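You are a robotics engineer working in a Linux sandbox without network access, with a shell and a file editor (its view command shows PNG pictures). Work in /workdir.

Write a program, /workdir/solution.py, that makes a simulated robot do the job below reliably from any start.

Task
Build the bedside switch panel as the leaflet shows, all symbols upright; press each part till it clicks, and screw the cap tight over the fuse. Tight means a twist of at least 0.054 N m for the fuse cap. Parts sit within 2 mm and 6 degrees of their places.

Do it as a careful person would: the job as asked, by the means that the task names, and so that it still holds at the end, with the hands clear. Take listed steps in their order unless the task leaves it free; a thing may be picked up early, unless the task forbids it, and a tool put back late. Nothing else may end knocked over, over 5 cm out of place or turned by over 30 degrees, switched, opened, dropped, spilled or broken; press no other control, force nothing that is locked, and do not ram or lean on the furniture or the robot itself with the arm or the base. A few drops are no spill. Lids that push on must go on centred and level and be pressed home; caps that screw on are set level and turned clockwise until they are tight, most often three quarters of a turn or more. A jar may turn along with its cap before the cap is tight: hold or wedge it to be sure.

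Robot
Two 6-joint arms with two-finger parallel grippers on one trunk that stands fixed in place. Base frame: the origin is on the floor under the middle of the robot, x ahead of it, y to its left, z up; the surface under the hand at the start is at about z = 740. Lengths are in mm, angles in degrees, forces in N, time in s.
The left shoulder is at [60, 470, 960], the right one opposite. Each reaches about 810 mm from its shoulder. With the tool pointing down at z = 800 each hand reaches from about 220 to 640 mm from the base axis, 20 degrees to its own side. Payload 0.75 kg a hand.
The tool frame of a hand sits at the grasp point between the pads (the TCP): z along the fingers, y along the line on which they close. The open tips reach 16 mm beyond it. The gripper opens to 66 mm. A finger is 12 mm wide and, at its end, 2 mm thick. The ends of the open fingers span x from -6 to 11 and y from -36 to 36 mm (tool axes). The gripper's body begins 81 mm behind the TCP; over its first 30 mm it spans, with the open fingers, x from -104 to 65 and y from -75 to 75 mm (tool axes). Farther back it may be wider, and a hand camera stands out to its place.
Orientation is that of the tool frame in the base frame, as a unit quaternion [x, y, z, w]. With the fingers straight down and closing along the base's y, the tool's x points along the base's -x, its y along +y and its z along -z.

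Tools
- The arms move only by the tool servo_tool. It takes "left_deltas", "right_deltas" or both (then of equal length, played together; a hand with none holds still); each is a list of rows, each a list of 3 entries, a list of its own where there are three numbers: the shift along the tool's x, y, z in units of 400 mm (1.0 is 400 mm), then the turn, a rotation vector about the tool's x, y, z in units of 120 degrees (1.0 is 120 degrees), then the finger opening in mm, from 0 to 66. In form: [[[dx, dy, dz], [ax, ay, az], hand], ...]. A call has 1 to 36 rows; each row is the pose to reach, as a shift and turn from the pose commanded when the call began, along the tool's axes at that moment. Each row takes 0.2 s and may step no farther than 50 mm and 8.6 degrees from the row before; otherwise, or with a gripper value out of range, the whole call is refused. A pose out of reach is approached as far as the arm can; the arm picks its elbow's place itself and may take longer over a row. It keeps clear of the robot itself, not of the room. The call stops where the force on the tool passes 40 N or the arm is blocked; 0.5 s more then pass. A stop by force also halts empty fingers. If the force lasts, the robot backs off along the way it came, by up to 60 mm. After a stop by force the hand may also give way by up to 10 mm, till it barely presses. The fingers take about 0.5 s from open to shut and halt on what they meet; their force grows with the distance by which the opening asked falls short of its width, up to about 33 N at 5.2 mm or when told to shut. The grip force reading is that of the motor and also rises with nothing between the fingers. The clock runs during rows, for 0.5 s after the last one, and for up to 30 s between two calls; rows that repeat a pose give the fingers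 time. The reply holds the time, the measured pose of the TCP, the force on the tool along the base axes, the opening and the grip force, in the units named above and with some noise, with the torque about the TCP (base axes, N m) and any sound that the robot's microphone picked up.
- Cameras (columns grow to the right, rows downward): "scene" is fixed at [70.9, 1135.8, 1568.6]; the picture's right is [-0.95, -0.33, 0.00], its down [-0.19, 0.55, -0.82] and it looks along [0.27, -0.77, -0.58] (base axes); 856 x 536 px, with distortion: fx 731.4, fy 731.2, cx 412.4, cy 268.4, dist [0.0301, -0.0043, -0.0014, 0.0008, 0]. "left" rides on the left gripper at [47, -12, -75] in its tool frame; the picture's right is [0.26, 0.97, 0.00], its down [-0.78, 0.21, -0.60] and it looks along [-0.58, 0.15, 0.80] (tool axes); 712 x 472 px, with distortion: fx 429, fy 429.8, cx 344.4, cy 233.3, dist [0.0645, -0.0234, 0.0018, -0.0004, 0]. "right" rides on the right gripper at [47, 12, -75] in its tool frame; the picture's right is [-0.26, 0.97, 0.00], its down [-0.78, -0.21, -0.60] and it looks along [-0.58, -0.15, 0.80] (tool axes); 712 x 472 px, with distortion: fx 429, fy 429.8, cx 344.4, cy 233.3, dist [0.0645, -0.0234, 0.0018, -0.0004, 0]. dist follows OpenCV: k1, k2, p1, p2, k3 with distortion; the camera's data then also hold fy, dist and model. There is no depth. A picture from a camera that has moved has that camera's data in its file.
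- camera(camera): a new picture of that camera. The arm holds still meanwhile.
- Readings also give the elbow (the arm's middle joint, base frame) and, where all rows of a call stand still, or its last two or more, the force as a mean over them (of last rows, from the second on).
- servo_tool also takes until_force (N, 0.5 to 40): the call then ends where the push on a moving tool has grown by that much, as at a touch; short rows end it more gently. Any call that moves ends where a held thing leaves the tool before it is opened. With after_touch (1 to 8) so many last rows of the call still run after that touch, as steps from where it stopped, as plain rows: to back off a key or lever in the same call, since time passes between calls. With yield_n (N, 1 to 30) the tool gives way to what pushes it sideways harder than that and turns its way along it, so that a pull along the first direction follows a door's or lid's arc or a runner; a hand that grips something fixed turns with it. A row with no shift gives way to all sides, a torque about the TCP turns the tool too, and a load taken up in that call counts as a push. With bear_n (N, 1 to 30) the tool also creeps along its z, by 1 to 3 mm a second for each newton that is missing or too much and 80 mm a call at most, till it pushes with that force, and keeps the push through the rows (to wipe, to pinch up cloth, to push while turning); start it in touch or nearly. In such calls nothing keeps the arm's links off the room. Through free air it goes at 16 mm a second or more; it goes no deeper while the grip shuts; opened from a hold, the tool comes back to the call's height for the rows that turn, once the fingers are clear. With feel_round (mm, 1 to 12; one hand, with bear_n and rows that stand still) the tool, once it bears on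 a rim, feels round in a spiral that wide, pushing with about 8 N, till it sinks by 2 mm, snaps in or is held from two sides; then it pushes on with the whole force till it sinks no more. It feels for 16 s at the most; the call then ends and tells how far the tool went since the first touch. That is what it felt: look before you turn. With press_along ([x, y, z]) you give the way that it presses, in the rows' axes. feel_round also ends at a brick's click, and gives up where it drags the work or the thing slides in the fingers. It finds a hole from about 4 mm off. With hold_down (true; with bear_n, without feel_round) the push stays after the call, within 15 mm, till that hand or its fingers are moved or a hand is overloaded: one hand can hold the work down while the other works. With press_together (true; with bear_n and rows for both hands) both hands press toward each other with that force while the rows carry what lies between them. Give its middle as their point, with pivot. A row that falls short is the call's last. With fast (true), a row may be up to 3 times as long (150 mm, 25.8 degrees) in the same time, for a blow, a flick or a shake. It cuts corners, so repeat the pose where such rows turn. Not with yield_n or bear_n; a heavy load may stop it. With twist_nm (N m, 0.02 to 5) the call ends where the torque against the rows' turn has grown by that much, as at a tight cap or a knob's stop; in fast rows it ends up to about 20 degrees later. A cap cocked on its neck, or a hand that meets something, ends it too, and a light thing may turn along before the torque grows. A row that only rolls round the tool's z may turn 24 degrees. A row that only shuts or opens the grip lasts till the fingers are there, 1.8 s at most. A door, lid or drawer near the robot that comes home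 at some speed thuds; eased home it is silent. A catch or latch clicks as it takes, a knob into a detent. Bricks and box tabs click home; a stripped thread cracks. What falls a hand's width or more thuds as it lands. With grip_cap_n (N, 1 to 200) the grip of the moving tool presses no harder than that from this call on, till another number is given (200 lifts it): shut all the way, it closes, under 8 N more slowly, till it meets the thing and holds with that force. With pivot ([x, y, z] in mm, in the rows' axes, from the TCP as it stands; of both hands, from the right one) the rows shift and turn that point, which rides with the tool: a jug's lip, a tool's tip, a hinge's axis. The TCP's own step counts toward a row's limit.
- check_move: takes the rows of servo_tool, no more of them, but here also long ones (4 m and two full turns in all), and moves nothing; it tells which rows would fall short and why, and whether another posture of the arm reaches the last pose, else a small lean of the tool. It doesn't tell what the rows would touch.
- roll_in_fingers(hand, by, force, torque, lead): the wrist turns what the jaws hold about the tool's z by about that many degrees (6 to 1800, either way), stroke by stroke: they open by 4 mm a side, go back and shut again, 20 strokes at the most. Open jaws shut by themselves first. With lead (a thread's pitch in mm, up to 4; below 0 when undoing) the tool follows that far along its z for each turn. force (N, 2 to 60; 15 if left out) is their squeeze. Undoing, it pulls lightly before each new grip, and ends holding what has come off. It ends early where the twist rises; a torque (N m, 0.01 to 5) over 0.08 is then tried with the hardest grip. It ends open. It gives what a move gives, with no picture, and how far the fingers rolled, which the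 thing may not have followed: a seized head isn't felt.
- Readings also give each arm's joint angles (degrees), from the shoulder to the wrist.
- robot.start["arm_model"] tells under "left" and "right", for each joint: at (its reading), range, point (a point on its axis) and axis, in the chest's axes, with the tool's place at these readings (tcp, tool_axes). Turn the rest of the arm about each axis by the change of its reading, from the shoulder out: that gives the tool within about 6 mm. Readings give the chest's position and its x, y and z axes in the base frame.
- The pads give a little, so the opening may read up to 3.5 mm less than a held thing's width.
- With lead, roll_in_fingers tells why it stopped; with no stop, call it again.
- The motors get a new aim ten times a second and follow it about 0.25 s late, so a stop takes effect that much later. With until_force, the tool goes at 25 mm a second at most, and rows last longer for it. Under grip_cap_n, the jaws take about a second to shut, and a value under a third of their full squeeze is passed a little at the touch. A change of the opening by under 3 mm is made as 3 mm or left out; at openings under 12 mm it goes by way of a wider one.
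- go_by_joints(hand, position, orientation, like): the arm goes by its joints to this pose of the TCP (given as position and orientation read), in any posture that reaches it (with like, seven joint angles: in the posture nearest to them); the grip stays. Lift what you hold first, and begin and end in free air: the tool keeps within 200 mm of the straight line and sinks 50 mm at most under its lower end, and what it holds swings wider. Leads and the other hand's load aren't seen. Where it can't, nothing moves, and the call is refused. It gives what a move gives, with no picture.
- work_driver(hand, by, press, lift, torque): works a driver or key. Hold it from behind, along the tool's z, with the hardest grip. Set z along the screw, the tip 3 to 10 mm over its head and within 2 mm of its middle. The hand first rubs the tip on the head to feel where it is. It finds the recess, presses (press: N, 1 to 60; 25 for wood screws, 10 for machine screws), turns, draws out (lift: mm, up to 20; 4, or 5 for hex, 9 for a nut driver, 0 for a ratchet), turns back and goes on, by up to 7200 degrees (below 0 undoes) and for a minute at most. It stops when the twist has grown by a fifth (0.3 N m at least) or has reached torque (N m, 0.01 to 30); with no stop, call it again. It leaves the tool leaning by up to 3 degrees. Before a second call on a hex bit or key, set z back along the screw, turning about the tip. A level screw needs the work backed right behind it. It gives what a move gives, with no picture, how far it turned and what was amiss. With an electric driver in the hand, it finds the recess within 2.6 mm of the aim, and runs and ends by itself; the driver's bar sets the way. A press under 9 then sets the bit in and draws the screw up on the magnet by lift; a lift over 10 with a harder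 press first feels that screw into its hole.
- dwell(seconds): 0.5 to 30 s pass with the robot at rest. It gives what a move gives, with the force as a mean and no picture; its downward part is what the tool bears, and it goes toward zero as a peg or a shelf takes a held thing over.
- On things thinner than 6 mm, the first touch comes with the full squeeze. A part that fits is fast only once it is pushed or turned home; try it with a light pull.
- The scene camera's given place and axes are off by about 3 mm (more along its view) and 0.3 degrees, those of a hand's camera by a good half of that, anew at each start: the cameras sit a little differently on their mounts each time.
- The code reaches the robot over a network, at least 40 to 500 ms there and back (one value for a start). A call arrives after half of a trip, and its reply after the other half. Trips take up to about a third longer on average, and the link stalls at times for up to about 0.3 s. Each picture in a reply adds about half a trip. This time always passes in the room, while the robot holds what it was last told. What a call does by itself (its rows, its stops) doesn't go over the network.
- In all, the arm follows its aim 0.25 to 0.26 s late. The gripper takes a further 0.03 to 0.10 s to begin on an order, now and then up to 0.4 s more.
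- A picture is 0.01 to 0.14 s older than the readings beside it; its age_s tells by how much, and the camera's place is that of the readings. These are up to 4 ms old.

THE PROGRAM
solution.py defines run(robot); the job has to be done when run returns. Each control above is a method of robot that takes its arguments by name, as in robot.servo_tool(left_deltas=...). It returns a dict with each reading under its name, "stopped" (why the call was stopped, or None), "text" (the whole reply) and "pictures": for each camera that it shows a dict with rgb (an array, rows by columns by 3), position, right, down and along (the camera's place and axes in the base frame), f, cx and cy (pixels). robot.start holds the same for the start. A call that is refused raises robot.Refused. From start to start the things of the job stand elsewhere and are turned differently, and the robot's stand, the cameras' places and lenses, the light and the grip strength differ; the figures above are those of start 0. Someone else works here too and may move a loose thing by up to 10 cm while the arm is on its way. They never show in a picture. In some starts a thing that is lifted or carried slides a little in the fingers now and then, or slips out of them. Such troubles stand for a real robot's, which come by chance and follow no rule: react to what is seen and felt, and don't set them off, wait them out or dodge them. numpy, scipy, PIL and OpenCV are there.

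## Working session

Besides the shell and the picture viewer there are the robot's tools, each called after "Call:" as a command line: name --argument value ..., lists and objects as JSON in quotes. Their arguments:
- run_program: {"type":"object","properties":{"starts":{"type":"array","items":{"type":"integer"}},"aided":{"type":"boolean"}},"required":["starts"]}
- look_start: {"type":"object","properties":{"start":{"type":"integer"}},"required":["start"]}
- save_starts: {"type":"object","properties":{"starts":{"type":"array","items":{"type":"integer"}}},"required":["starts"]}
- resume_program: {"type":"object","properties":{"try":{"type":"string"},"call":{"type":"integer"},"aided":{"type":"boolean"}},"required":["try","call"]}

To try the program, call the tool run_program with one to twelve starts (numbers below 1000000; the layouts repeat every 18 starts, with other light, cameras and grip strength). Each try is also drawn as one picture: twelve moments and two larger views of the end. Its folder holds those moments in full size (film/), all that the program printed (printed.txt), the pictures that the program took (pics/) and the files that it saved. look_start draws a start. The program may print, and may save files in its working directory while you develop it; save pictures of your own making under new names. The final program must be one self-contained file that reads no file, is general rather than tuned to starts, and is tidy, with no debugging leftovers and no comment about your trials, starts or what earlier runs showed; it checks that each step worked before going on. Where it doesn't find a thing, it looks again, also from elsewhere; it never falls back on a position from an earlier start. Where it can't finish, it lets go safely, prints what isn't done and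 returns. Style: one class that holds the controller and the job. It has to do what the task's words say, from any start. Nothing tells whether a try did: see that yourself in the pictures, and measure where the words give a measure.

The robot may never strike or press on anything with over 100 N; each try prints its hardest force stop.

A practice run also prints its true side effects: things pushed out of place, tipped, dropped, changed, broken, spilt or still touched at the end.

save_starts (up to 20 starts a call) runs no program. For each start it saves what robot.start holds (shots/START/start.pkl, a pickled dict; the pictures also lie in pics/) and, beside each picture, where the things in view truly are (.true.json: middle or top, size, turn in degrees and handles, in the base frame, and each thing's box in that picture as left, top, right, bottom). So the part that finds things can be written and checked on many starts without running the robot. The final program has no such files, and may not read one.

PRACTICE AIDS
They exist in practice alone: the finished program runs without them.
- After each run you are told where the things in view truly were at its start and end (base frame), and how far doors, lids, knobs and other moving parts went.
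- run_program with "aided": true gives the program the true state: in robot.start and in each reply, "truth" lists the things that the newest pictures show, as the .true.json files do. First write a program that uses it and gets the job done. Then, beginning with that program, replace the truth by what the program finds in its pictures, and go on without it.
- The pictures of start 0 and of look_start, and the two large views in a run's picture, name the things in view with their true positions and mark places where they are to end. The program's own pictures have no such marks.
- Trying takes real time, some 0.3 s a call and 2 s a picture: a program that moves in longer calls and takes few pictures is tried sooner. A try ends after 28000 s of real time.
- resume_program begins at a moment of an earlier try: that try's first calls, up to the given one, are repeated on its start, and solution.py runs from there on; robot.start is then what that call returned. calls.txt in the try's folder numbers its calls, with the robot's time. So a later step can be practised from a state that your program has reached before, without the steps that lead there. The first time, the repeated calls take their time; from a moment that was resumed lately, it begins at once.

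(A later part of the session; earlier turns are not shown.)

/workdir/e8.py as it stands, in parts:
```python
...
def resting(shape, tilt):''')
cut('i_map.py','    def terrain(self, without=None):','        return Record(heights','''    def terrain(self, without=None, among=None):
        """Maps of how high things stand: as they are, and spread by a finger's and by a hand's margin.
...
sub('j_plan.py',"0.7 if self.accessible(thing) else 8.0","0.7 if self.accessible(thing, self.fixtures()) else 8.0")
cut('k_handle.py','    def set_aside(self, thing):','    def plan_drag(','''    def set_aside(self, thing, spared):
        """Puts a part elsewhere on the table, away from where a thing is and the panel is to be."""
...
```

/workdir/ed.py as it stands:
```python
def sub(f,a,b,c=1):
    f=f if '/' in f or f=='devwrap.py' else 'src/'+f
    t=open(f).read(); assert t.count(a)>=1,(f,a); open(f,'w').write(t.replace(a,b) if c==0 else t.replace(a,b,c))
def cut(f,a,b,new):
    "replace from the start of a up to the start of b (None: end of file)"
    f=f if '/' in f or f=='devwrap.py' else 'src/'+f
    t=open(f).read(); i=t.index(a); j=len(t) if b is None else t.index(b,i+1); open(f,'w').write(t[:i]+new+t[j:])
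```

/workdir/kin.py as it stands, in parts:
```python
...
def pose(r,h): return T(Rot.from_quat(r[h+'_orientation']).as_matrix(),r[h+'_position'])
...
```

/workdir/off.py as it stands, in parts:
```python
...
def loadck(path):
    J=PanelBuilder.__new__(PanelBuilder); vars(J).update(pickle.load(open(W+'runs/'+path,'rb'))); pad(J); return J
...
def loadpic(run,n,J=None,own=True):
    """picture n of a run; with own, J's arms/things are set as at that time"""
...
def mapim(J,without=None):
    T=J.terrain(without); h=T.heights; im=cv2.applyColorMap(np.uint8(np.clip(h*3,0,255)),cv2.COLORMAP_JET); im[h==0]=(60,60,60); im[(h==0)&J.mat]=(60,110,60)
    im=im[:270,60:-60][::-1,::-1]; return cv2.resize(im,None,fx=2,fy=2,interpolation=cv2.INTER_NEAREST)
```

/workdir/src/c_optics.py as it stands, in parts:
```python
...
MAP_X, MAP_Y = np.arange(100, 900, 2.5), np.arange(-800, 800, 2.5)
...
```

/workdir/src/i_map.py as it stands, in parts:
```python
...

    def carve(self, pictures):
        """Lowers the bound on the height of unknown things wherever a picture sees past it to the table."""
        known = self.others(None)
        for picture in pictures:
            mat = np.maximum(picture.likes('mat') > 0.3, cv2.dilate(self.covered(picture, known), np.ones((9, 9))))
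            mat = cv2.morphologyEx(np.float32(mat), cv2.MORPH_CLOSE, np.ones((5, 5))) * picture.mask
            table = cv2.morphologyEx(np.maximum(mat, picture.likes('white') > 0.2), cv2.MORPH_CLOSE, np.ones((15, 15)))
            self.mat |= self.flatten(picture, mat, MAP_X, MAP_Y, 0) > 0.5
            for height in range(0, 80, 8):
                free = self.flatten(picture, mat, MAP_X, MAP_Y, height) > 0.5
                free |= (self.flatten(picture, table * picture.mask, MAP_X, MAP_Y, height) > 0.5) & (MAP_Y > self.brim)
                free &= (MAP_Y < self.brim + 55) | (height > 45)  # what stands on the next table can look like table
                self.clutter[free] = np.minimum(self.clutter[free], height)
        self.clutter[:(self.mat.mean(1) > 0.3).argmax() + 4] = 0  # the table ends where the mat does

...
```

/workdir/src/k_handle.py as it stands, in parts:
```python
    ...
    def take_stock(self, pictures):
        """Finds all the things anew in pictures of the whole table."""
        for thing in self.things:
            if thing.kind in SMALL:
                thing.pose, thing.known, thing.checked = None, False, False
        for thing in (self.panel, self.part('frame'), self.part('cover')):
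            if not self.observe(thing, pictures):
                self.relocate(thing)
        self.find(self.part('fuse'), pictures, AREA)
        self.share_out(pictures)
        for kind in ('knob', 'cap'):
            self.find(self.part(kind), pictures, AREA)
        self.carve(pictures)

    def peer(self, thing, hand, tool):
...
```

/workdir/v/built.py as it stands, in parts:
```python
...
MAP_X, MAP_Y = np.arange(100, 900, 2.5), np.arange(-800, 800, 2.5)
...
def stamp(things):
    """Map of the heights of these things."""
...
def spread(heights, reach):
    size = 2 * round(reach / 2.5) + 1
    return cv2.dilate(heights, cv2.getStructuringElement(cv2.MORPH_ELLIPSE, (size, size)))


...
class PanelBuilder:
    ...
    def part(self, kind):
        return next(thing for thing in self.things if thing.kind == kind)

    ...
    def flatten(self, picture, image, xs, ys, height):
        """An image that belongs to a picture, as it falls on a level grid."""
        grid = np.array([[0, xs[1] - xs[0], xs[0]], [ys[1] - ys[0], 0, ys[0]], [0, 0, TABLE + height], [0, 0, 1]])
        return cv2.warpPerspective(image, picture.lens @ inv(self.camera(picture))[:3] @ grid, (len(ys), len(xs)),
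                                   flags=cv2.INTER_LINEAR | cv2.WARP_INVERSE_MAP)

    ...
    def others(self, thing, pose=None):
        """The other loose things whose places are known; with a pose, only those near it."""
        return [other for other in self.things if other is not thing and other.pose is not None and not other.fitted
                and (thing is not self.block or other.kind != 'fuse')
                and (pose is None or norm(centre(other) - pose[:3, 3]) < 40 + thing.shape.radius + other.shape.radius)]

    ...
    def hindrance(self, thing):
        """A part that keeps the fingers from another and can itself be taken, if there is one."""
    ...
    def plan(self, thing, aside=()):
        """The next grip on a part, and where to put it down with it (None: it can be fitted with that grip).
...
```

```bash
cd /workdir; python3 - <<'E'
from ed import *
sub('i_map.py','''    def carve(self, pictures):
        """Lowers the bound on the height of unknown things wherever a picture sees past it to the table."""
        known = self.others(None)
''','''    def carve(self, pictures, blocked=()):
        """Lowers the bound on the height of unknown things wherever a picture sees past it to the table.
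        Things on the next table can look like table, so there it is only lowered round blocked parts."""
        known, trusted = self.others(None), (MAP_Y < self.brim + 55) | (spread(stamp(blocked), 60) > 0)
''')
sub('i_map.py','''                free &= (MAP_Y < self.brim + 55) | (height > 45)  # what stands on the next table can look like table
''','''                free &= trusted | (height > 45)
''')
sub('k_handle.py','''        self.carve(pictures)
        neighbour = self.hindrance(thing)''','''        self.carve(pictures, [thing])
        neighbour = self.hindrance(thing)''')
E
cat > an30.py <<'E'
from off import *
J=loadck('068_start14/ck_336.pkl')
ps=[loadpic('068_start14',n,J,own=False)[1] for n in (338,340,342)]
t=J.part('cooling'); print(J.brim)
J.carve(ps,[t])
im=mapim(J); cv2.imwrite('v/map.png',cv2.resize(im[80:340,160:500],None,fx=3,fy=3,interpolation=cv2.INTER_NEAREST))
J.setbacks=0
p=J.plan(t); print(p.hand,p.width,t.pose@p.grip,p.spot)
E
python3 an30.py
```

```text
180.0
left 44.8 [[ -0.09  -1.     0.   525.28]
 [ -1.     0.09  -0.   262.94]
 [  0.    -0.    -1.   762.26]
 [  0.     0.     0.     1.  ]] [[ -0.03   0.87   0.5  496.35]
 [ -0.06  -0.5    0.86 115.01]
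 [  1.     0.     0.07 749.45]
 [  0.     0.     0.     1.  ]]
```

View /workdir/v/map.png

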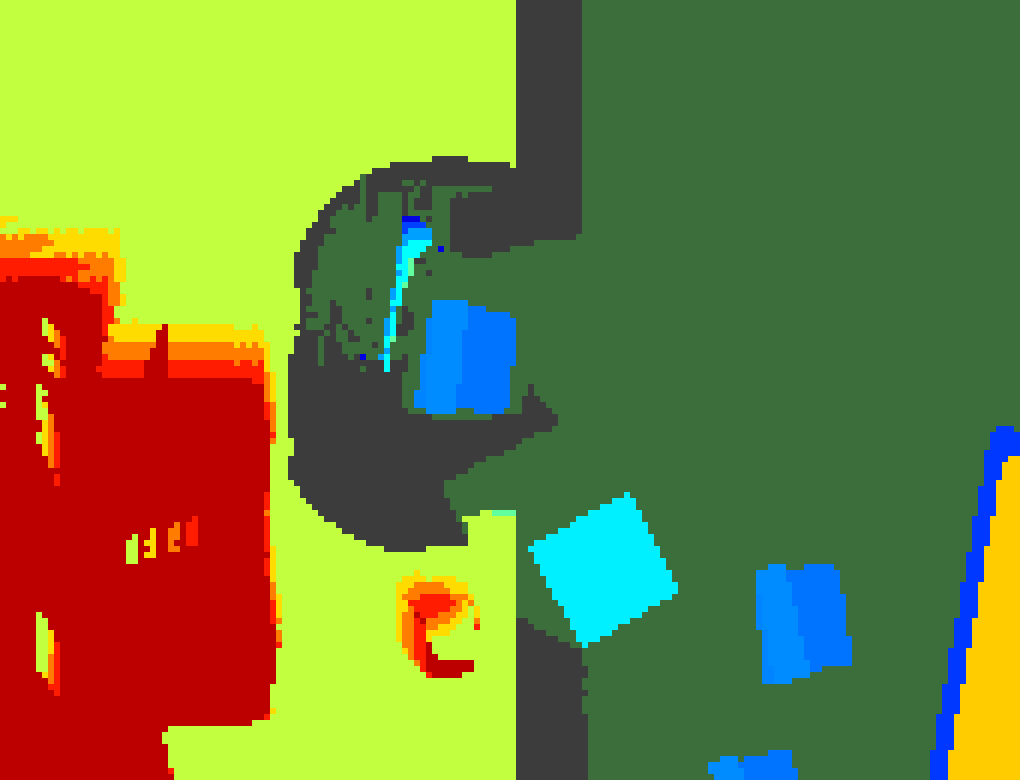

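```bash
cd /workdir; python3 - <<'E'
from ed import *
sub('i_map.py','''            self.mat |= self.flatten(picture, mat, MAP_X, MAP_Y, 0) > 0.5
''','''            self.mat |= (self.flatten(picture, mat, MAP_X, MAP_Y, 0) > 0.5) & (MAP_Y < self.brim + 45)
''')
E
python3 an30.py; cat src/a_geometry.py src/b_shapes.py src/c_optics.py
```

```text
180.0
left 44.8 [[ -0.09  -1.     0.   525.28]
 [ -1.     0.09  -0.   262.94]
 [  0.    -0.    -1.   762.26]
 [  0.     0.     0.     1.  ]] [[ -0.03   0.87   0.5  496.35]
 [ -0.06  -0.5    0.86 115.01]
 [  1.     0.     0.07 749.45]
 [  0.     0.     0.     1.  ]]
"""Builds the bedside switch panel with two arms and their hand cameras."""
import re
from functools import cache
from itertools import product
from types import SimpleNamespace as Record

import cv2
import numpy as np
from numpy.linalg import inv, norm
from scipy import ndimage
from scipy.optimize import least_squares, linear_sum_assignment
from scipy.spatial import ConvexHull
from scipy.spatial.transform import Rotation

# ---------------------------------------------------------------- geometry (mm, degrees, N)

TABLE = 740.0
X, Y, Z = np.eye(3)


def shift(x=0.0, y=0.0, z=0.0):
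    """Translation as a 4 x 4 pose; arrays give a stack of poses."""
    offset = np.stack(np.broadcast_arrays(x, y, z), -1)
    pose = np.tile(np.eye(4), offset.shape[:-1] + (1, 1))
    pose[..., :3, 3] = offset
    return pose


def turn(axis, angle):
    """Rotation about 'x', 'y' or 'z' as a 4 x 4 pose; arrays give a stack of poses."""
    i, j = {'x': (1, 2), 'y': (2, 0), 'z': (0, 1)}[axis]
    angle = np.radians(angle)
    pose = np.tile(np.eye(4), np.shape(angle) + (1, 1))
    pose[..., i, i] = pose[..., j, j] = np.cos(angle)
    pose[..., j, i] = np.sin(angle)
    pose[..., i, j] = -np.sin(angle)
    return pose


def from_vector(vector):
    """Pose from a shift and a rotation vector."""
    pose = shift(*vector[:3])
    pose[:3, :3] = Rotation.from_rotvec(vector[3:], degrees=True).as_matrix()
    return pose


def to_vector(pose):
    spin = Rotation.from_matrix(pose[..., :3, :3]).as_rotvec(degrees=True)
    return np.concatenate([pose[..., :3, 3], spin], -1)


def apply(pose, points):
    return points @ np.swapaxes(pose[..., :3, :3], -1, -2) + pose[..., None, :3, 3]


def between(first, second, share):
    """The pose that lies this share of the straight way from one pose to another."""
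    return first @ from_vector(to_vector(inv(first) @ second) * share)


def apart(first, second):
    """Distance and angle between two poses."""
    step = to_vector(inv(first) @ second)
    return norm(step[..., :3], axis=-1), norm(step[..., 3:], axis=-1)


def line(first, second, step, swing=7.0):
    """Poses on the straight way from one pose to another, no more than a step and a swing apart."""
    distance, angle = apart(first, second)
    count = int(max(distance / step, angle / swing)) + 1
    return np.array([between(first, second, (k + 1) / count) for k in range(count)])


def heading(pose):
    return np.degrees(np.arctan2(pose[..., 1, 0], pose[..., 0, 0]))


def wrap(angle):
    return (angle + 180) % 360 - 180


def unit(vectors):
    return vectors / (norm(vectors, axis=-1, keepdims=True) + 1e-9)


# ---------------------------------------------------------------- the arms

SIDE = {'left': 1, 'right': -1}
UPPER_ARM, FOREARM, WRIST, TIP = (60.0, 0.0, 300.0), 300.0, 199.8, 16.0
JOINT_RANGE = np.array([[-110, -60, 22, -135, 12, -170], [110, 66, 172, 135, 121, 170]])
# An arm's errors: joint zeros, elbow sag, the shoulder's shift and tilt, the camera's shift and turn on its mount.
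ERROR_SPREAD = np.array([1, 0.7, 0.7, 3, 3, 3, 0.1, 10, 6, 3, 0.4, 0.6, 2, 2, 2, 0.2, 0.2, 0.2])
HAND_BALLS = np.array([(0, 0, 0, 58), (0, 38, -62, 65), (0, -38, -62, 65), (-85, 0, -115, 57), (38, 0, -95, 58)])
JOINT_GIVE = np.array([0.2, 0.23, 0.22, 0.4, 0.4, 0.4])  # degrees per N m


def shoulder(hand):
    return np.array([60.0, 470.0 * SIDE[hand], 960.0])


def link_poses(hand, q):
    """Poses of the six joints and of the tool for joint angles q."""
    s, q = -SIDE[hand], np.moveaxis(q, -1, 0)
    steps = [shift(*shoulder(hand)) @ turn('z', s * q[0]), turn('y', q[1]),
             shift(*UPPER_ARM) @ turn('y', q[2] - 90), shift(FOREARM) @ turn('x', s * q[3]),
             turn('y', q[4]), turn('x', s * q[5]), turn('y', 90) @ shift(z=WRIST)]
    for k in range(1, 7):
        steps[k] = steps[k - 1] @ steps[k]
    return steps


def forward(hand, q):
    return link_poses(hand, q)[-1]


def inverse(hand, pose):
    """Joint angles for a tool pose (elbow up, wrist bent down); NaN where it is too far."""
    s = -SIDE[hand]
    wrist = pose[..., :3, 3] - WRIST * pose[..., :3, 2] - shoulder(hand)
    span, upper, crank = norm(wrist, axis=-1), norm(UPPER_ARM), np.arctan2(UPPER_ARM[0], UPPER_ARM[2])
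    with np.errstate(invalid='ignore'):
        lift = np.arccos((upper ** 2 + span ** 2 - FOREARM ** 2) / (2 * upper * span))
        bend = np.arccos((upper ** 2 + FOREARM ** 2 - span ** 2) / (2 * upper * FOREARM))
    q1 = np.degrees(np.arctan2(wrist[..., 1], wrist[..., 0]))
    q2 = 90 - np.degrees(np.arcsin(wrist[..., 2] / span) + lift + crank)
    q3 = 180 - np.degrees(bend - crank)
    rest = turn('y', 90 - q2 - q3) @ turn('z', -q1) @ pose @ turn('y', -90)
    q4 = np.degrees(np.arctan2(rest[..., 1, 0], -rest[..., 2, 0]))
    q5 = np.degrees(np.arccos(np.clip(rest[..., 0, 0], -1, 1)))
    q6 = np.degrees(np.arctan2(rest[..., 0, 1], rest[..., 0, 2]))
    return np.stack([s * q1, q2, q3, s * q4, q5, s * q6], -1)


def body_gap(hand, poses):
    """How far the hand, taken as a few balls, stays off the robot's stand and the column of its own arm."""
    x, y, z = np.moveaxis(apply(poses, HAND_BALLS[:, :3]), -1, 0)
    stand = np.hypot((x - 157).clip(0), (z - 815).clip(0))
    column = np.hypot((np.hypot(x - 60, y - 470 * SIDE[hand]) - 78).clip(0), (z - 891).clip(0))
    return (np.minimum(stand, column) - HAND_BALLS[:, 3]).min(-1)


def levers(hand, q):
    """Joint torques (N m) for each newton on the fingertips, 6 x 3."""
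    links = link_poses(hand, q)
    tip = links[6][:3, 3] + TIP * links[6][:3, 2]
    s = -SIDE[hand]
    axes = [s * Z, Y, Y, s * X, Y, s * X]
    return np.array([np.cross(link[:3, :3] @ axis, tip - link[:3, 3]) for link, axis in zip(links, axes)]) / 1000


def weight_torques(q):
    """Rough torques (N m) of the arm's own weight at the shoulder and the elbow."""
    upper, fore = np.radians(q[..., 1]), np.radians(q[..., 1] + q[..., 2] - 90)
    hand = np.cos(fore) * np.cos(np.radians(q[..., 4])) \
        - np.sin(fore) * np.sin(np.radians(q[..., 4])) * np.cos(np.radians(q[..., 3]))
    elbow = 4.4 * np.cos(fore) + 0.75 * hand
    return elbow + 7.9 * np.sin(upper) + 1.6 * np.cos(upper), elbow


def joint_lag(q):
    """Middle and half width of the band in which an aim leaves a joint standing at q."""
    at_shoulder, at_elbow = weight_torques(q)
    return (np.array([0, -0.128 * at_shoulder, -0.07 * at_elbow, 0, -0.13, 0]),
            np.array([0.16, 0.3 + 0.055 * abs(at_shoulder), 0.36, 0.15, 0.21, 0.18]))


def footing(hand, errors):
    """The move that takes an arm from where it is read to stand to where it does."""
    return shift(*shoulder(hand)) @ from_vector(np.r_[errors[7:12], 0]) @ shift(*-shoulder(hand))


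def true_tool(hand, errors, q):
    """Where the tool truly is at the read angles q."""
    q = q + errors[:6]
    q[..., 2] += errors[6] * (weight_torques(q)[1] - 4)
    return footing(hand, errors) @ forward(hand, q)


def read_angles(hand, errors, pose):
    """The joint readings at which the tool truly has this pose."""
    q = inverse(hand, inv(footing(hand, errors)) @ pose)
    q[..., 2] -= errors[6] * (weight_torques(q)[1] - 4)
    return q - errors[:6]


def tool_at(tip, bearing, lean=0.0):
    """Tool pose with its fingertips at a point and its camera toward a bearing; lean lowers the camera."""
    return shift(*np.moveaxis(np.asarray(tip, float), -1, 0)) @ turn('z', bearing) @ turn('x', 180) \
        @ turn('y', -np.asarray(lean)) @ shift(z=-TIP)

# ---------------------------------------------------------------- shapes: unions of convex solids


def outline(width, length, corner=0.0, at=(0, 0)):
    """Corners of a rectangle, cut off by this much."""
    return [(at[0] + sx * (width / 2 - dx), at[1] + sy * (length / 2 - dy))
            for sx in (-1, 1) for sy in (-1, 1) for dx, dy in {(corner, 0), (0, corner)}]


def circle(radius, at=(0, 0)):
    angle = np.arange(12) * np.pi / 6
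    return np.add(at, 1.02 * radius * np.c_[np.cos(angle), np.sin(angle)])


def prism(points, *levels):
    return np.array([(x, y, z) for x, y in points for z in levels], float)


def box(x, y, z):
    return prism([(a, b) for a in x for b in y], *z)


def walls(width, length, corner, inner_x, inner_y, z):
    """Four solids round a rectangular hole."""
    outer = outline(width, length, corner)
    ends = [[p for p in outer if p[0] * s > 0] + [(s * inner_x, -length / 2), (s * inner_x, length / 2)]
            for s in (-1, 1)]
    return [prism(end, *z) for end in ends] + \
           [box((-inner_x, inner_x), (s * inner_y, s * length / 2), z) for s in (-1, 1)]


def make_shape(*groups, step=2.5):
    """A shape from (colour, solid, ...) groups: its planes, its corners and points along its edges."""
    solids = [(colour, solid) for colour, *members in groups for solid in members]
    planes, edges = np.tile([0, 0, 1e-6, -1.0], (len(solids), 14, 1)), []
    for k, (_, corners) in enumerate(solids):
        hull = ConvexHull(corners)
        own = hull.equations[np.unique(hull.equations.round(3), axis=0, return_index=True)[1]]
        planes[k, :len(own)] = own
        for i, j in zip(*np.nonzero(hull.neighbors > np.arange(len(hull.simplices))[:, None])):
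            first, second = hull.equations[[i, hull.neighbors[i, j]], :3]
            start, end = corners[np.delete(hull.simplices[i], j)]
            if first @ second < 0.999 and norm(end - start) > 1.2:
                count = max(1, int(norm(end - start) / step))
                edges += [(start + (end - start) * (n + 0.5) / count, (end - start) / norm(end - start), first, second)
                          for n in range(count)]
    points, along, first, second = np.moveaxis(np.array(edges), 1, 0)
    filled = sum(depth_in(planes, points + 0.2 * (a * first + b * second)) > 0.001 for a, b in ((1, -1), (-1, 1), (1, 1)))
    keep = filled % 2 == 0  # an outer or an inner edge, not a mere joint between two solids
    corners = np.vstack([solid for _, solid in solids])
    return Record(solids=solids, planes=planes, corners=corners, middle=(corners.min(0) + corners.max(0)) / 2,
                  radius=norm(np.ptp(corners, axis=0)) / 2, points=points[keep], along=along[keep],
                  faces=np.stack([first, second], 1)[keep])


def depth_in(planes, points):
    """How deep the points lie in the solids; below zero about how far outside."""
    return -(points @ planes[:, :, :3].reshape(-1, 3).T + planes[:, :, 3].ravel()) \
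        .reshape(len(points), len(planes), -1).max(2).min(1)


def cast(planes, origins, ways, shrink=0.0):
    """How far each ray runs till it enters each solid (inf if it does not)."""
    height = np.einsum('spk,nk->nsp', planes[..., :3], origins) + planes[..., 3] + shrink
    rate = np.einsum('spk,nk->nsp', planes[..., :3], ways) + 1e-9
    enter = np.where(rate < 0, -height / rate, 0).max(2)
    leave = np.where(rate > 0, -height / rate, np.inf).min(2)
    return np.where(enter < leave, enter, np.inf)


PITCH, ROW, FACE = 22.5, 35.0, 30.8
BASE_SWING = 120.0  # about how far from its middle the table's friction holds the base


def module_shape(width, colour, *extra):
    body = np.vstack([prism(outline(width - 6.3, 36.2), 0), prism(outline(width - 2.5, 40), 2.5, 21)])
    return make_shape(('dark', body), (colour, prism(outline(width, 44.8), 21, FACE)), *extra)


def switch_shape(colour):
    rocker = np.vstack([prism(outline(19.7, 41.8), FACE), box((-9.85, 9.85), [-20.9], [FACE + 3.9]),
                        box((-9.85, 9.85), [20.9], [FACE + 0.7])])
    return module_shape(21.8, colour, (colour, rocker))


def frame_shape():
    z = (5, 10.6)
    bars = [box((s * (x - 1), s * (x + 1)), (s * 14.5, s * 55.5), z) for s in (-1, 1) for x in (-45, -22.5, 0, 22.5)]
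    arrow = prism([(-12, -58.5), (12, -58.5), (0, -72)], 10.6, 10.9)
    lips = [box((-60, 60), (s * 65, s * 67), (0, 5)) for s in (-1, 1)]
    return make_shape(('slate', *walls(198, 148, 3, 66.5, 55.5, z), box((-66.5, 66.5), (-14.5, 14.5), z), *bars, *lips),
                      ('yellow', arrow), step=5)


def cover_shape():
    return make_shape(('gold', *walls(206, 156, 4, 68.5, 58.25, (4, 9.6)), box((-68.5, 68.5), (-11.75, 11.75), (4, 9.6)),
                       *walls(206, 156, 4, 99, 75, (0, 4))), step=4)


def base_shape():
    gland = apply(shift(0, -74, 31) @ turn('x', 90), prism(circle(11), 0, 13))
    return make_shape(('brown', prism(outline(216, 172, 2), 0, 15.5)), ('black', gland),
                      ('cream', *walls(198, 148, 3, 95, 70, (15.5, 52)), box((-95, 95), (-70, 70), (15.5, 19))), step=6)


SHAPES = {
    'base': base_shape(), 'frame': frame_shape(), 'cover': cover_shape(),
    'block': make_shape(('wood', prism(outline(64, 112), 0, 10)), step=5),
    'light': switch_shape('white'), 'lamp': switch_shape('grey'), 'cooling': switch_shape('blue'),
    'privacy': switch_shape('red'), 'housekeeping': switch_shape('green'),
    'charger': module_shape(21.8, 'sooty'), 'socket': module_shape(44.5, 'white'),
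    'holder': module_shape(21.8, 'yellow', ('yellow', prism(circle(5.5), FACE, 36))),
    'regulator': module_shape(44.5, 'white', ('white', prism(circle(3), FACE, 42))),
    'knob': make_shape(('steel', prism(circle(11.5), 0, 15)), step=1.5),
    'cap': make_shape(('black', prism(circle(8.6), 0, 19)), step=1.5),
    'fuse': make_shape(('steel', prism(circle(2.55), 0, 5), prism(circle(2.3), 1, 24), prism(circle(2.55), 20, 25)),
                       step=1.2),
}
BULK = make_shape(('cream', prism(outline(206, 156), 0, 75)), step=50)  # the room that the built panel takes
HALO = make_shape(('cream', prism(circle(60), 0, 2)), step=50)  # the room that is kept free round a part

ROCKERS = ('light', 'lamp', 'cooling', 'privacy', 'housekeeping')
NARROW = ROCKERS + ('charger', 'holder')
WIDE, ROUND, PLATES = ('socket', 'regulator'), ('knob', 'cap', 'fuse'), ('frame', 'cover')
MODULES, FLOORS = NARROW + WIDE, PLATES + ('block',)
SMALL = MODULES + ('knob', 'cap')


def new_thing(kind, seat=None, pose=None):
    """pose: where it is believed to be; checked: seen from near by; known: its face has been read."""
    return Record(kind=kind, shape=SHAPES[kind], seat=seat, pose=pose, checked=False, known=False, fallen=False,
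                  fitted=False)


def centre(thing):
    return apply(thing.pose, thing.shape.middle)[0]


def facing_up(thing):
    """A thing's pose; a round one's spun so that its x points up if it lies."""
    return thing.pose @ turn('z', np.degrees(np.arctan2(thing.pose[2, 1], thing.pose[2, 0])) * (thing.kind in ROUND))


def resting(shape, tilt):
    """The pose in which a shape, tilted so, lies on a level top, centred over the origin."""
    return shift(*-apply(tilt, shape.middle)[0, :2], -apply(tilt, shape.corners)[:, 2].min()) @ tilt


def symmetries(thing):
    """The turns that leave a small part's outline as it is."""
    if thing.kind in ROUND:
        return shift(*thing.shape.middle) @ turn('y', np.array([0, 180])) @ shift(*-thing.shape.middle)
    return turn('z', np.arange(0, 360, 90 if thing.kind in WIDE else 180))


def rests(thing, odd=False):
    """The ways in which a thing may be lying; odd adds those after a fall."""
    tilts = [np.eye(4)]
    if thing.kind in NARROW + ('knob', 'cap') or odd and thing.kind in WIDE + ROUND:
        tilts.append(turn('y', -90 if thing.kind in ROUND else -86))
    if odd and thing.kind in MODULES:
        tilts += [turn('x', 86), turn('x', 180)]
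    if thing.kind == 'knob':
        tilts.append(turn('y', -35))
    return [resting(thing.shape, tilt) for tilt in tilts]


def top_view(shape, pose, xs, ys):
    """Height and solid number of a shape's top over a grid; the height is -inf beside it."""
    origins = np.stack(np.meshgrid(xs, ys, [2000.0], indexing='ij'), -1).reshape(-1, 3)
    hits = cast(shape.planes, apply(inv(pose), origins), np.tile(-pose[2, :3], (len(origins), 1)))
    return (2000 - hits.min(1)).reshape(len(xs), -1), hits.argmin(1).reshape(len(xs), -1)


def overlap(first, second):
    """Whether two things would share their room."""
    return any(depth_in(b.shape.planes, apply(inv(b.pose) @ a.pose, (a.shape.middle + a.shape.corners) / 2)).max() > 0
               for a, b in ((first, second), (second, first)) if a.shape.radius < 2.5 * b.shape.radius)


def inside(point, thing, margin):
    """Whether a point lies over the outline of a level thing."""
    return (abs(apply(inv(thing.pose), point)[0, :2]) < thing.shape.corners[:, :2].max(0) + margin).all()


# Bars by which the plates can be held: their turn, distance from the middle, width, places along them, greatest lean.
WINDOWS = (-33.75, -11.25, 11.25, 33.75)
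BARS = {'frame': [(0, 0, 29, WINDOWS, 24), (0, 64.75, 18.5, WINDOWS, 24), (90, 82.75, 32.5, (-30, 30), 36)],
        'cover': [(0, 0, 23.5, WINDOWS, 36), (0, 68.1, 19.75, WINDOWS, 36), (90, 85.75, 34.5, (-26, 26), 36)]}


def grips(kind):
    """Ways to hold a part: the tool's pose on it, the width between the fingers, and whether it can be fitted so."""
    ways = []
    if kind == 'base':
        for side, along, bearing, lean in product(range(4), range(-78, 79, 13), (0, 180), (0, -18, 18, 33)):
            if abs(along) < (80, 55)[side % 2] and (side or abs(along) > 25):
                tip = [along, (-72, -97)[side % 2], 38]
                ways.append((turn('z', 90 * side) @ tool_at(tip, bearing, lean), 4, False))
    elif kind in PLATES:
        for spin, across, width, alongs, steepest in BARS[kind]:
            for side, along, bearing, lean in product((1, -1)[:1 + (across > 0)], alongs, (0, 180), range(-36, 37, 12)):
                tip = [along + (1 if bearing else -1) * (1 + lean / 10), side * across,
                       (4.5 if kind == 'frame' else 5.8) + max(0, abs(lean) - 12) / 12]
                if abs(lean) <= steepest:
                    ways.append((turn('z', spin) @ tool_at(tip, bearing, lean), width, abs(lean) < 30))
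    elif kind in MODULES:
        for spin, tilt, bearing in product((0, 90), (0, 10, 20, 30, 41, 46, 65, 86, 110, 135, 180), (0, 180)):
            for sign in (1, -1)[:1 + (0 < tilt < 180)]:
                height, beyond = (26 + tilt / 12, 2) if tilt <= 30 else (26, 3 if tilt % 90 < 60 else 5)
                pose = shift(z=height) @ turn('z', spin) @ turn('y', sign * tilt) @ tool_at(-beyond * Z, bearing)
                ways.append((pose, 21.8 if spin and kind in NARROW else 44.8, not spin and tilt <= 30))
    else:
        width, _, length = np.ptp(SHAPES[kind].corners, axis=0) / [1.02, 1, 1]
        height, steepest = {'knob': (8.5, 25), 'cap': (11, 0), 'fuse': (21, 49)}[kind]
        for spin, tilt, beyond in product(range(0, 360, 30), (0, 12, 25, 41, 49, 68, 90, 131, 139, 180), (4, 1.5)):
            for sign in (1, -1)[:1 + (0 < tilt < 180)]:
                pose = shift(z=height if tilt <= 90 else length - height) @ turn('z', spin) @ turn('y', sign * tilt)
                ways.append((pose @ tool_at(-beyond * Z, 0), width, tilt <= steepest and (beyond > 2 or tilt > 40)))
        for bearing, lean in product((90, 270), (0, -20, 20, -32, 32, -44, 44)):
            ways.append((shift(z=length / 2) @ turn('y', 90) @ tool_at(-Z, bearing, lean), length, False))
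    poses, widths, fits = map(np.array, zip(*ways))
    hidden = (poses[:, 2, 0] + 0.4).clip(0) * 3 * (kind == 'fuse')  # it shows best to a camera that is leant down
    return Record(poses=poses, widths=widths, fits=fits, hidden=hidden)


# ---------------------------------------------------------------- the leaflet


def slot(column, row, above=0.0):
    return shift((column - 2.5) * PITCH, row * ROW, 36.6 + above)


LEAFLET = [('frame', shift(z=47)), ('light', slot(0, 1)), ('light', slot(1, 1)), ('lamp', slot(2, 1)),
           ('cooling', slot(3, 1)), ('regulator', slot(4.5, 1)), ('socket', slot(0.5, -1)), ('charger', slot(2, -1)),
           ('privacy', slot(3, -1)), ('housekeeping', slot(4, -1)), ('holder', slot(5, -1)), ('cover', shift(z=53.6)),
           ('fuse', slot(5, -1, 22)), ('cap', slot(5, -1, 31.7)), ('knob', slot(4.5, 1, 32))]

# Heights over its seat: at which a part is looked at, at which it is lined up, and to which it must then sink.
STAGES = {'frame': (22, [9], [1]), 'module': (44, [37, 24], [17, 10]), 'cover': (28, [19, 14], [11]),
          'fuse': (24, [17], [11, 8.5, 6, 2]), 'cap': (26, [18, 8], [4]), 'knob': (24, [14], [6, 2])}
# Where it is aimed, try by try: toward the shoulder, since a touch drives the hand outward, and across that.
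AIMS = [(1.2, 0), (1.8, -0.5), (2, 0.5), (0.3, 0), (1, -1.2), (1, 1.2), (2.7, -1), (2.7, 1),
        (1.5, 0), (3, 0), (0, -1), (0, 1), (1.8, -2), (1.8, 2), (-0.8, 0), (1.5, -0.5)]
# The forces down and across with which it is wiggled where it catches.
WIGGLES = {'module': [(6, 4), (6, 6)], 'fuse': [(2, 4), (3, 5)], 'cap': [(2, 4), (6, 4), (6, 4)],
           'knob': [(2, 4), (3, 6), (6, 5)]}

# What tells a part and which way is up: how its marks stand out in tone, their radius, and their places.
# On a coloured face, where glare can turn dark print light, any fine pattern counts.
DARKER, LIGHTER, YELLOWER, PATTERN = -Z, Z, -Y, 0 * Z
MARKS = {'light': (YELLOWER, 3, [(0, 7.8, 32.4)]), 'lamp': (DARKER, 3, [(0, 10, 32.4)]),
         'cooling': (PATTERN, 3, [(0, 7.3, 32.4)]), 'privacy': (PATTERN, 5.5, [(0, 7.5, 32.4)]),
         'housekeeping': (PATTERN, 5, [(0, 7.5, 32.4)]), 'charger': (LIGHTER, 3, [(0, 11.5, FACE)]),
         'holder': (PATTERN, 2.5, [(0, -15.5, FACE)]),
         'socket': (DARKER, 2.2, [(0, 12.5, FACE), (-9.6, -9, FACE), (9.6, -9, FACE)]),
         'regulator': (DARKER, 1.5, [(0, 17.9, FACE), (13.7, 11.5, FACE), (17.6, -3.1, FACE)]),
         'knob': (DARKER, 2.5, [(0, 0, 0)]), 'cap': (DARKER, 3.5, [(0, 0, 0)])}

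# ---------------------------------------------------------------- pictures

FINGER = [np.array([(-7, 0.8, 16), (8, 0.8, 16), (-7, 3, 16), (8, 3, 16), (-21, 4, -55), (21, 5, -42), (-21, 20, -55),
                    (21, 26, -42)]),
          np.array([(18.5 + x, y, z - 53.5) for x, z in circle(10.7) for y in (6, 36)])]
# Against the mat: log of red over green, of blue over green, range of log brightness, share that glare may wash out.
TONES = {'mat': (0, 0, -0.7, 0.4, 0), 'dark': (0.16, 0.14, -0.7, 0, 0), 'sooty': (0.16, 0.14, -1.5, 0, 0),
         'black': (0.17, 0.12, -1.8, -0.4, 0), 'slate': (0.13, 0.16, -0.1, 0.4, 0), 'grey': (0.16, 0.14, 0.15, 0.55, 0),
         'steel': (0.17, 0.08, -0.2, 1.5, 0), 'white': (0.21, 0.05, 0.45, 1.5, 0.7), 'cream': (0.22, 0.02, 0, 1.5, 0.7),
         'pale': (0.21, 0.04, 0.3, 0.65, 0), 'gold': (0.48, -0.54, -0.6, 0.2, 0.2),
         'wood': (0.45, -0.29, -0.2, 0.5, 0.2), 'brown': (0.64, -0.27, -1, 0, 0.2), 'red': (1.5, 0, -0.6, 0.4, 0.7),
         'yellow': (0.37, -1.45, 0, 0.8, 0.7), 'green': (-0.78, -0.47, -0.5, 0.2, 0.6), 'blue': (-0.55, 0.62, -0.3, 0.5, 0.6)}
# How far a fit may shift and turn a shape, along and about x, y and z.
FLAT, NEAR, FREE = np.array([[20, 20, 0.01, 0.01, 0.01, 20], [4, 4, 2, 0.3, 0.3, 2], [20] * 6])
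HELD, PINCHED = np.array([[2, 2, 2, 5, 5, 5], [0.7, 1, 0.3, 0.5, 5, 0.5]])


def project(picture, camera, points):
    image = apply(inv(camera), points) @ picture.lens.T
    return image[..., :2] / np.maximum(image[..., 2:], 1)


def sample(image, pixels):
    pixels = np.float32(np.clip(pixels, -99, 9999))
    return np.float32(cv2.remap(image, pixels[..., 0], pixels[..., 1], cv2.INTER_LINEAR))


def shows(picture, pixels):
    return sample(picture.mask, pixels[None])[0] > 0.9


def blur(image, sigma):
    return cv2.GaussianBlur(image, (0, 0), sigma)


def given_camera(shot):
    pose = shift(*shot['position'])
    pose[:3, :3] = Rotation.from_matrix(np.transpose([shot['right'], shot['down'], shot['along']])).as_matrix()
    return pose


def tones(rgb):
    """Hue and brightness of each pixel against those of the green mat near it."""
    red, green, blue = np.moveaxis(np.log(blur(rgb, 0.8) + 6), -1, 0)
    tone = np.dstack([red - green, blue - green, (red + green + blue) / 3])
    few = tone[4::8, 4::8]
    greenish = (abs(few[..., 0] + few[..., 1] + 0.32) < 0.13) & (abs(few[..., 0] - few[..., 1] + 0.07) < 0.25)
    usual = np.median(np.vstack([few[greenish & (few[..., 2] > 3.7)], [(-0.19, -0.12, 4.65)] * 20]), 0)
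    weight = np.float32(likeness(few - usual, 'mat'))[..., None]
    near = (blur((few - usual) * weight, 10) / (blur(weight, 10)[..., None] + 0.05))
    return np.float32(tone - usual - cv2.resize(near, tone.shape[1::-1]))


def likeness(tone, colour, shade=0.0):
    """From 0 to 1: how well tones suit a colour; shade allows for darker faces."""
    red, blue, low, high, wash = TONES[colour]
    gap, fade = tone[..., :2] - np.float32([red, blue]), np.float32([0.17 - red, 0.1 - blue])
    if wash:
        gap = (gap - np.clip(gap @ fade / (fade @ fade), 0, wash)[..., None] * fade) / (1 + wash)
    excess = tone[..., 2] - np.clip(tone[..., 2], low - shade, high)
    return np.exp(-200 * (gap[..., 0] ** 2 + gap[..., 1] ** 2) - 35 * excess ** 2)


def square(point, reach):
    return point[0] - reach, point[0] + reach, point[1] - reach, point[1] + reach


# ---------------------------------------------------------------- the work area

AREA = (255, 690, -620, 600)
MAP_X, MAP_Y = np.arange(100, 900, 2.5), np.arange(-800, 800, 2.5)
SURVEY = [(340, 0), (570, 10), (590, 180), (340, 130), (340, 260), (590, 350), (340, 390), (340, 520), (580, 510)]
PANEL_VIEWS = [(270, -70, -10), (200, -20, 10), (200, 25, -25), (240, 70, -10)]  # distance, turn, lean
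FINGER_POINTS = np.array([(x, y, z) for z, xs, ys in ((16, (-6, 0.5, 7), (0, 3)), (6, (-8, 1, 11), (0, 6)),
                                                      (-6, (-11, 2, 15), (0, 9)), (-22, (-14, 2, 19), (0, 14)))
                          for x in xs for y in ys], float)
BODY_POINTS = np.array([(x, y, -81) for x in (-104, -70, -36, 0, 33, 65) for y in (-75, -38, 0, 38, 75)]
                       + [(x, y, -45) for x in (-20, 35) for y in (-56, -30, 30, 56)], float)


def cells(points):
    """Indices of points in a map of the work area."""
    return tuple(np.clip(np.round((points[..., k] - axis[0]) / 2.5).astype(int), 0, len(axis) - 1)
                 for k, axis in enumerate((MAP_X, MAP_Y)))


def stamp(things):
    """Map of the heights of these things."""
    heights = np.zeros((len(MAP_X), len(MAP_Y)), np.float32)
    solids = [apply(thing.pose, solid) for thing in things for _, solid in thing.shape.solids]
    for corners in sorted(solids, key=lambda corners: corners[:, 2].max()):
        cv2.fillConvexPoly(heights, cv2.convexHull(np.int32(cells(corners)[::-1]).T.copy()), corners[:, 2].max() - TABLE)
    return heights


def spread(heights, reach):
    size = 2 * round(reach / 2.5) + 1
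    return cv2.dilate(heights, cv2.getStructuringElement(cv2.MORPH_ELLIPSE, (size, size)))


def lowest(poses, points, heights):
    """How far the lowest of some points that ride on each pose stays above a map."""
    places = apply(poses, points)
    return (places[..., 2] - TABLE - heights[cells(places)]).min(-1)


def finger_points(opening):
    points = FINGER_POINTS + opening / 2 * Y
    return np.vstack([points, points * [1, -1, 1]])


def foot_points(shape):
    """Points all over the box round a shape."""
    return np.array(list(product(*(np.linspace(low, high, int((high - low) / 20) + 2)
                                   for low, high in zip(shape.corners.min(0), shape.corners.max(0))))))


class Setback(Exception):
    """A step that didn't work out."""
```

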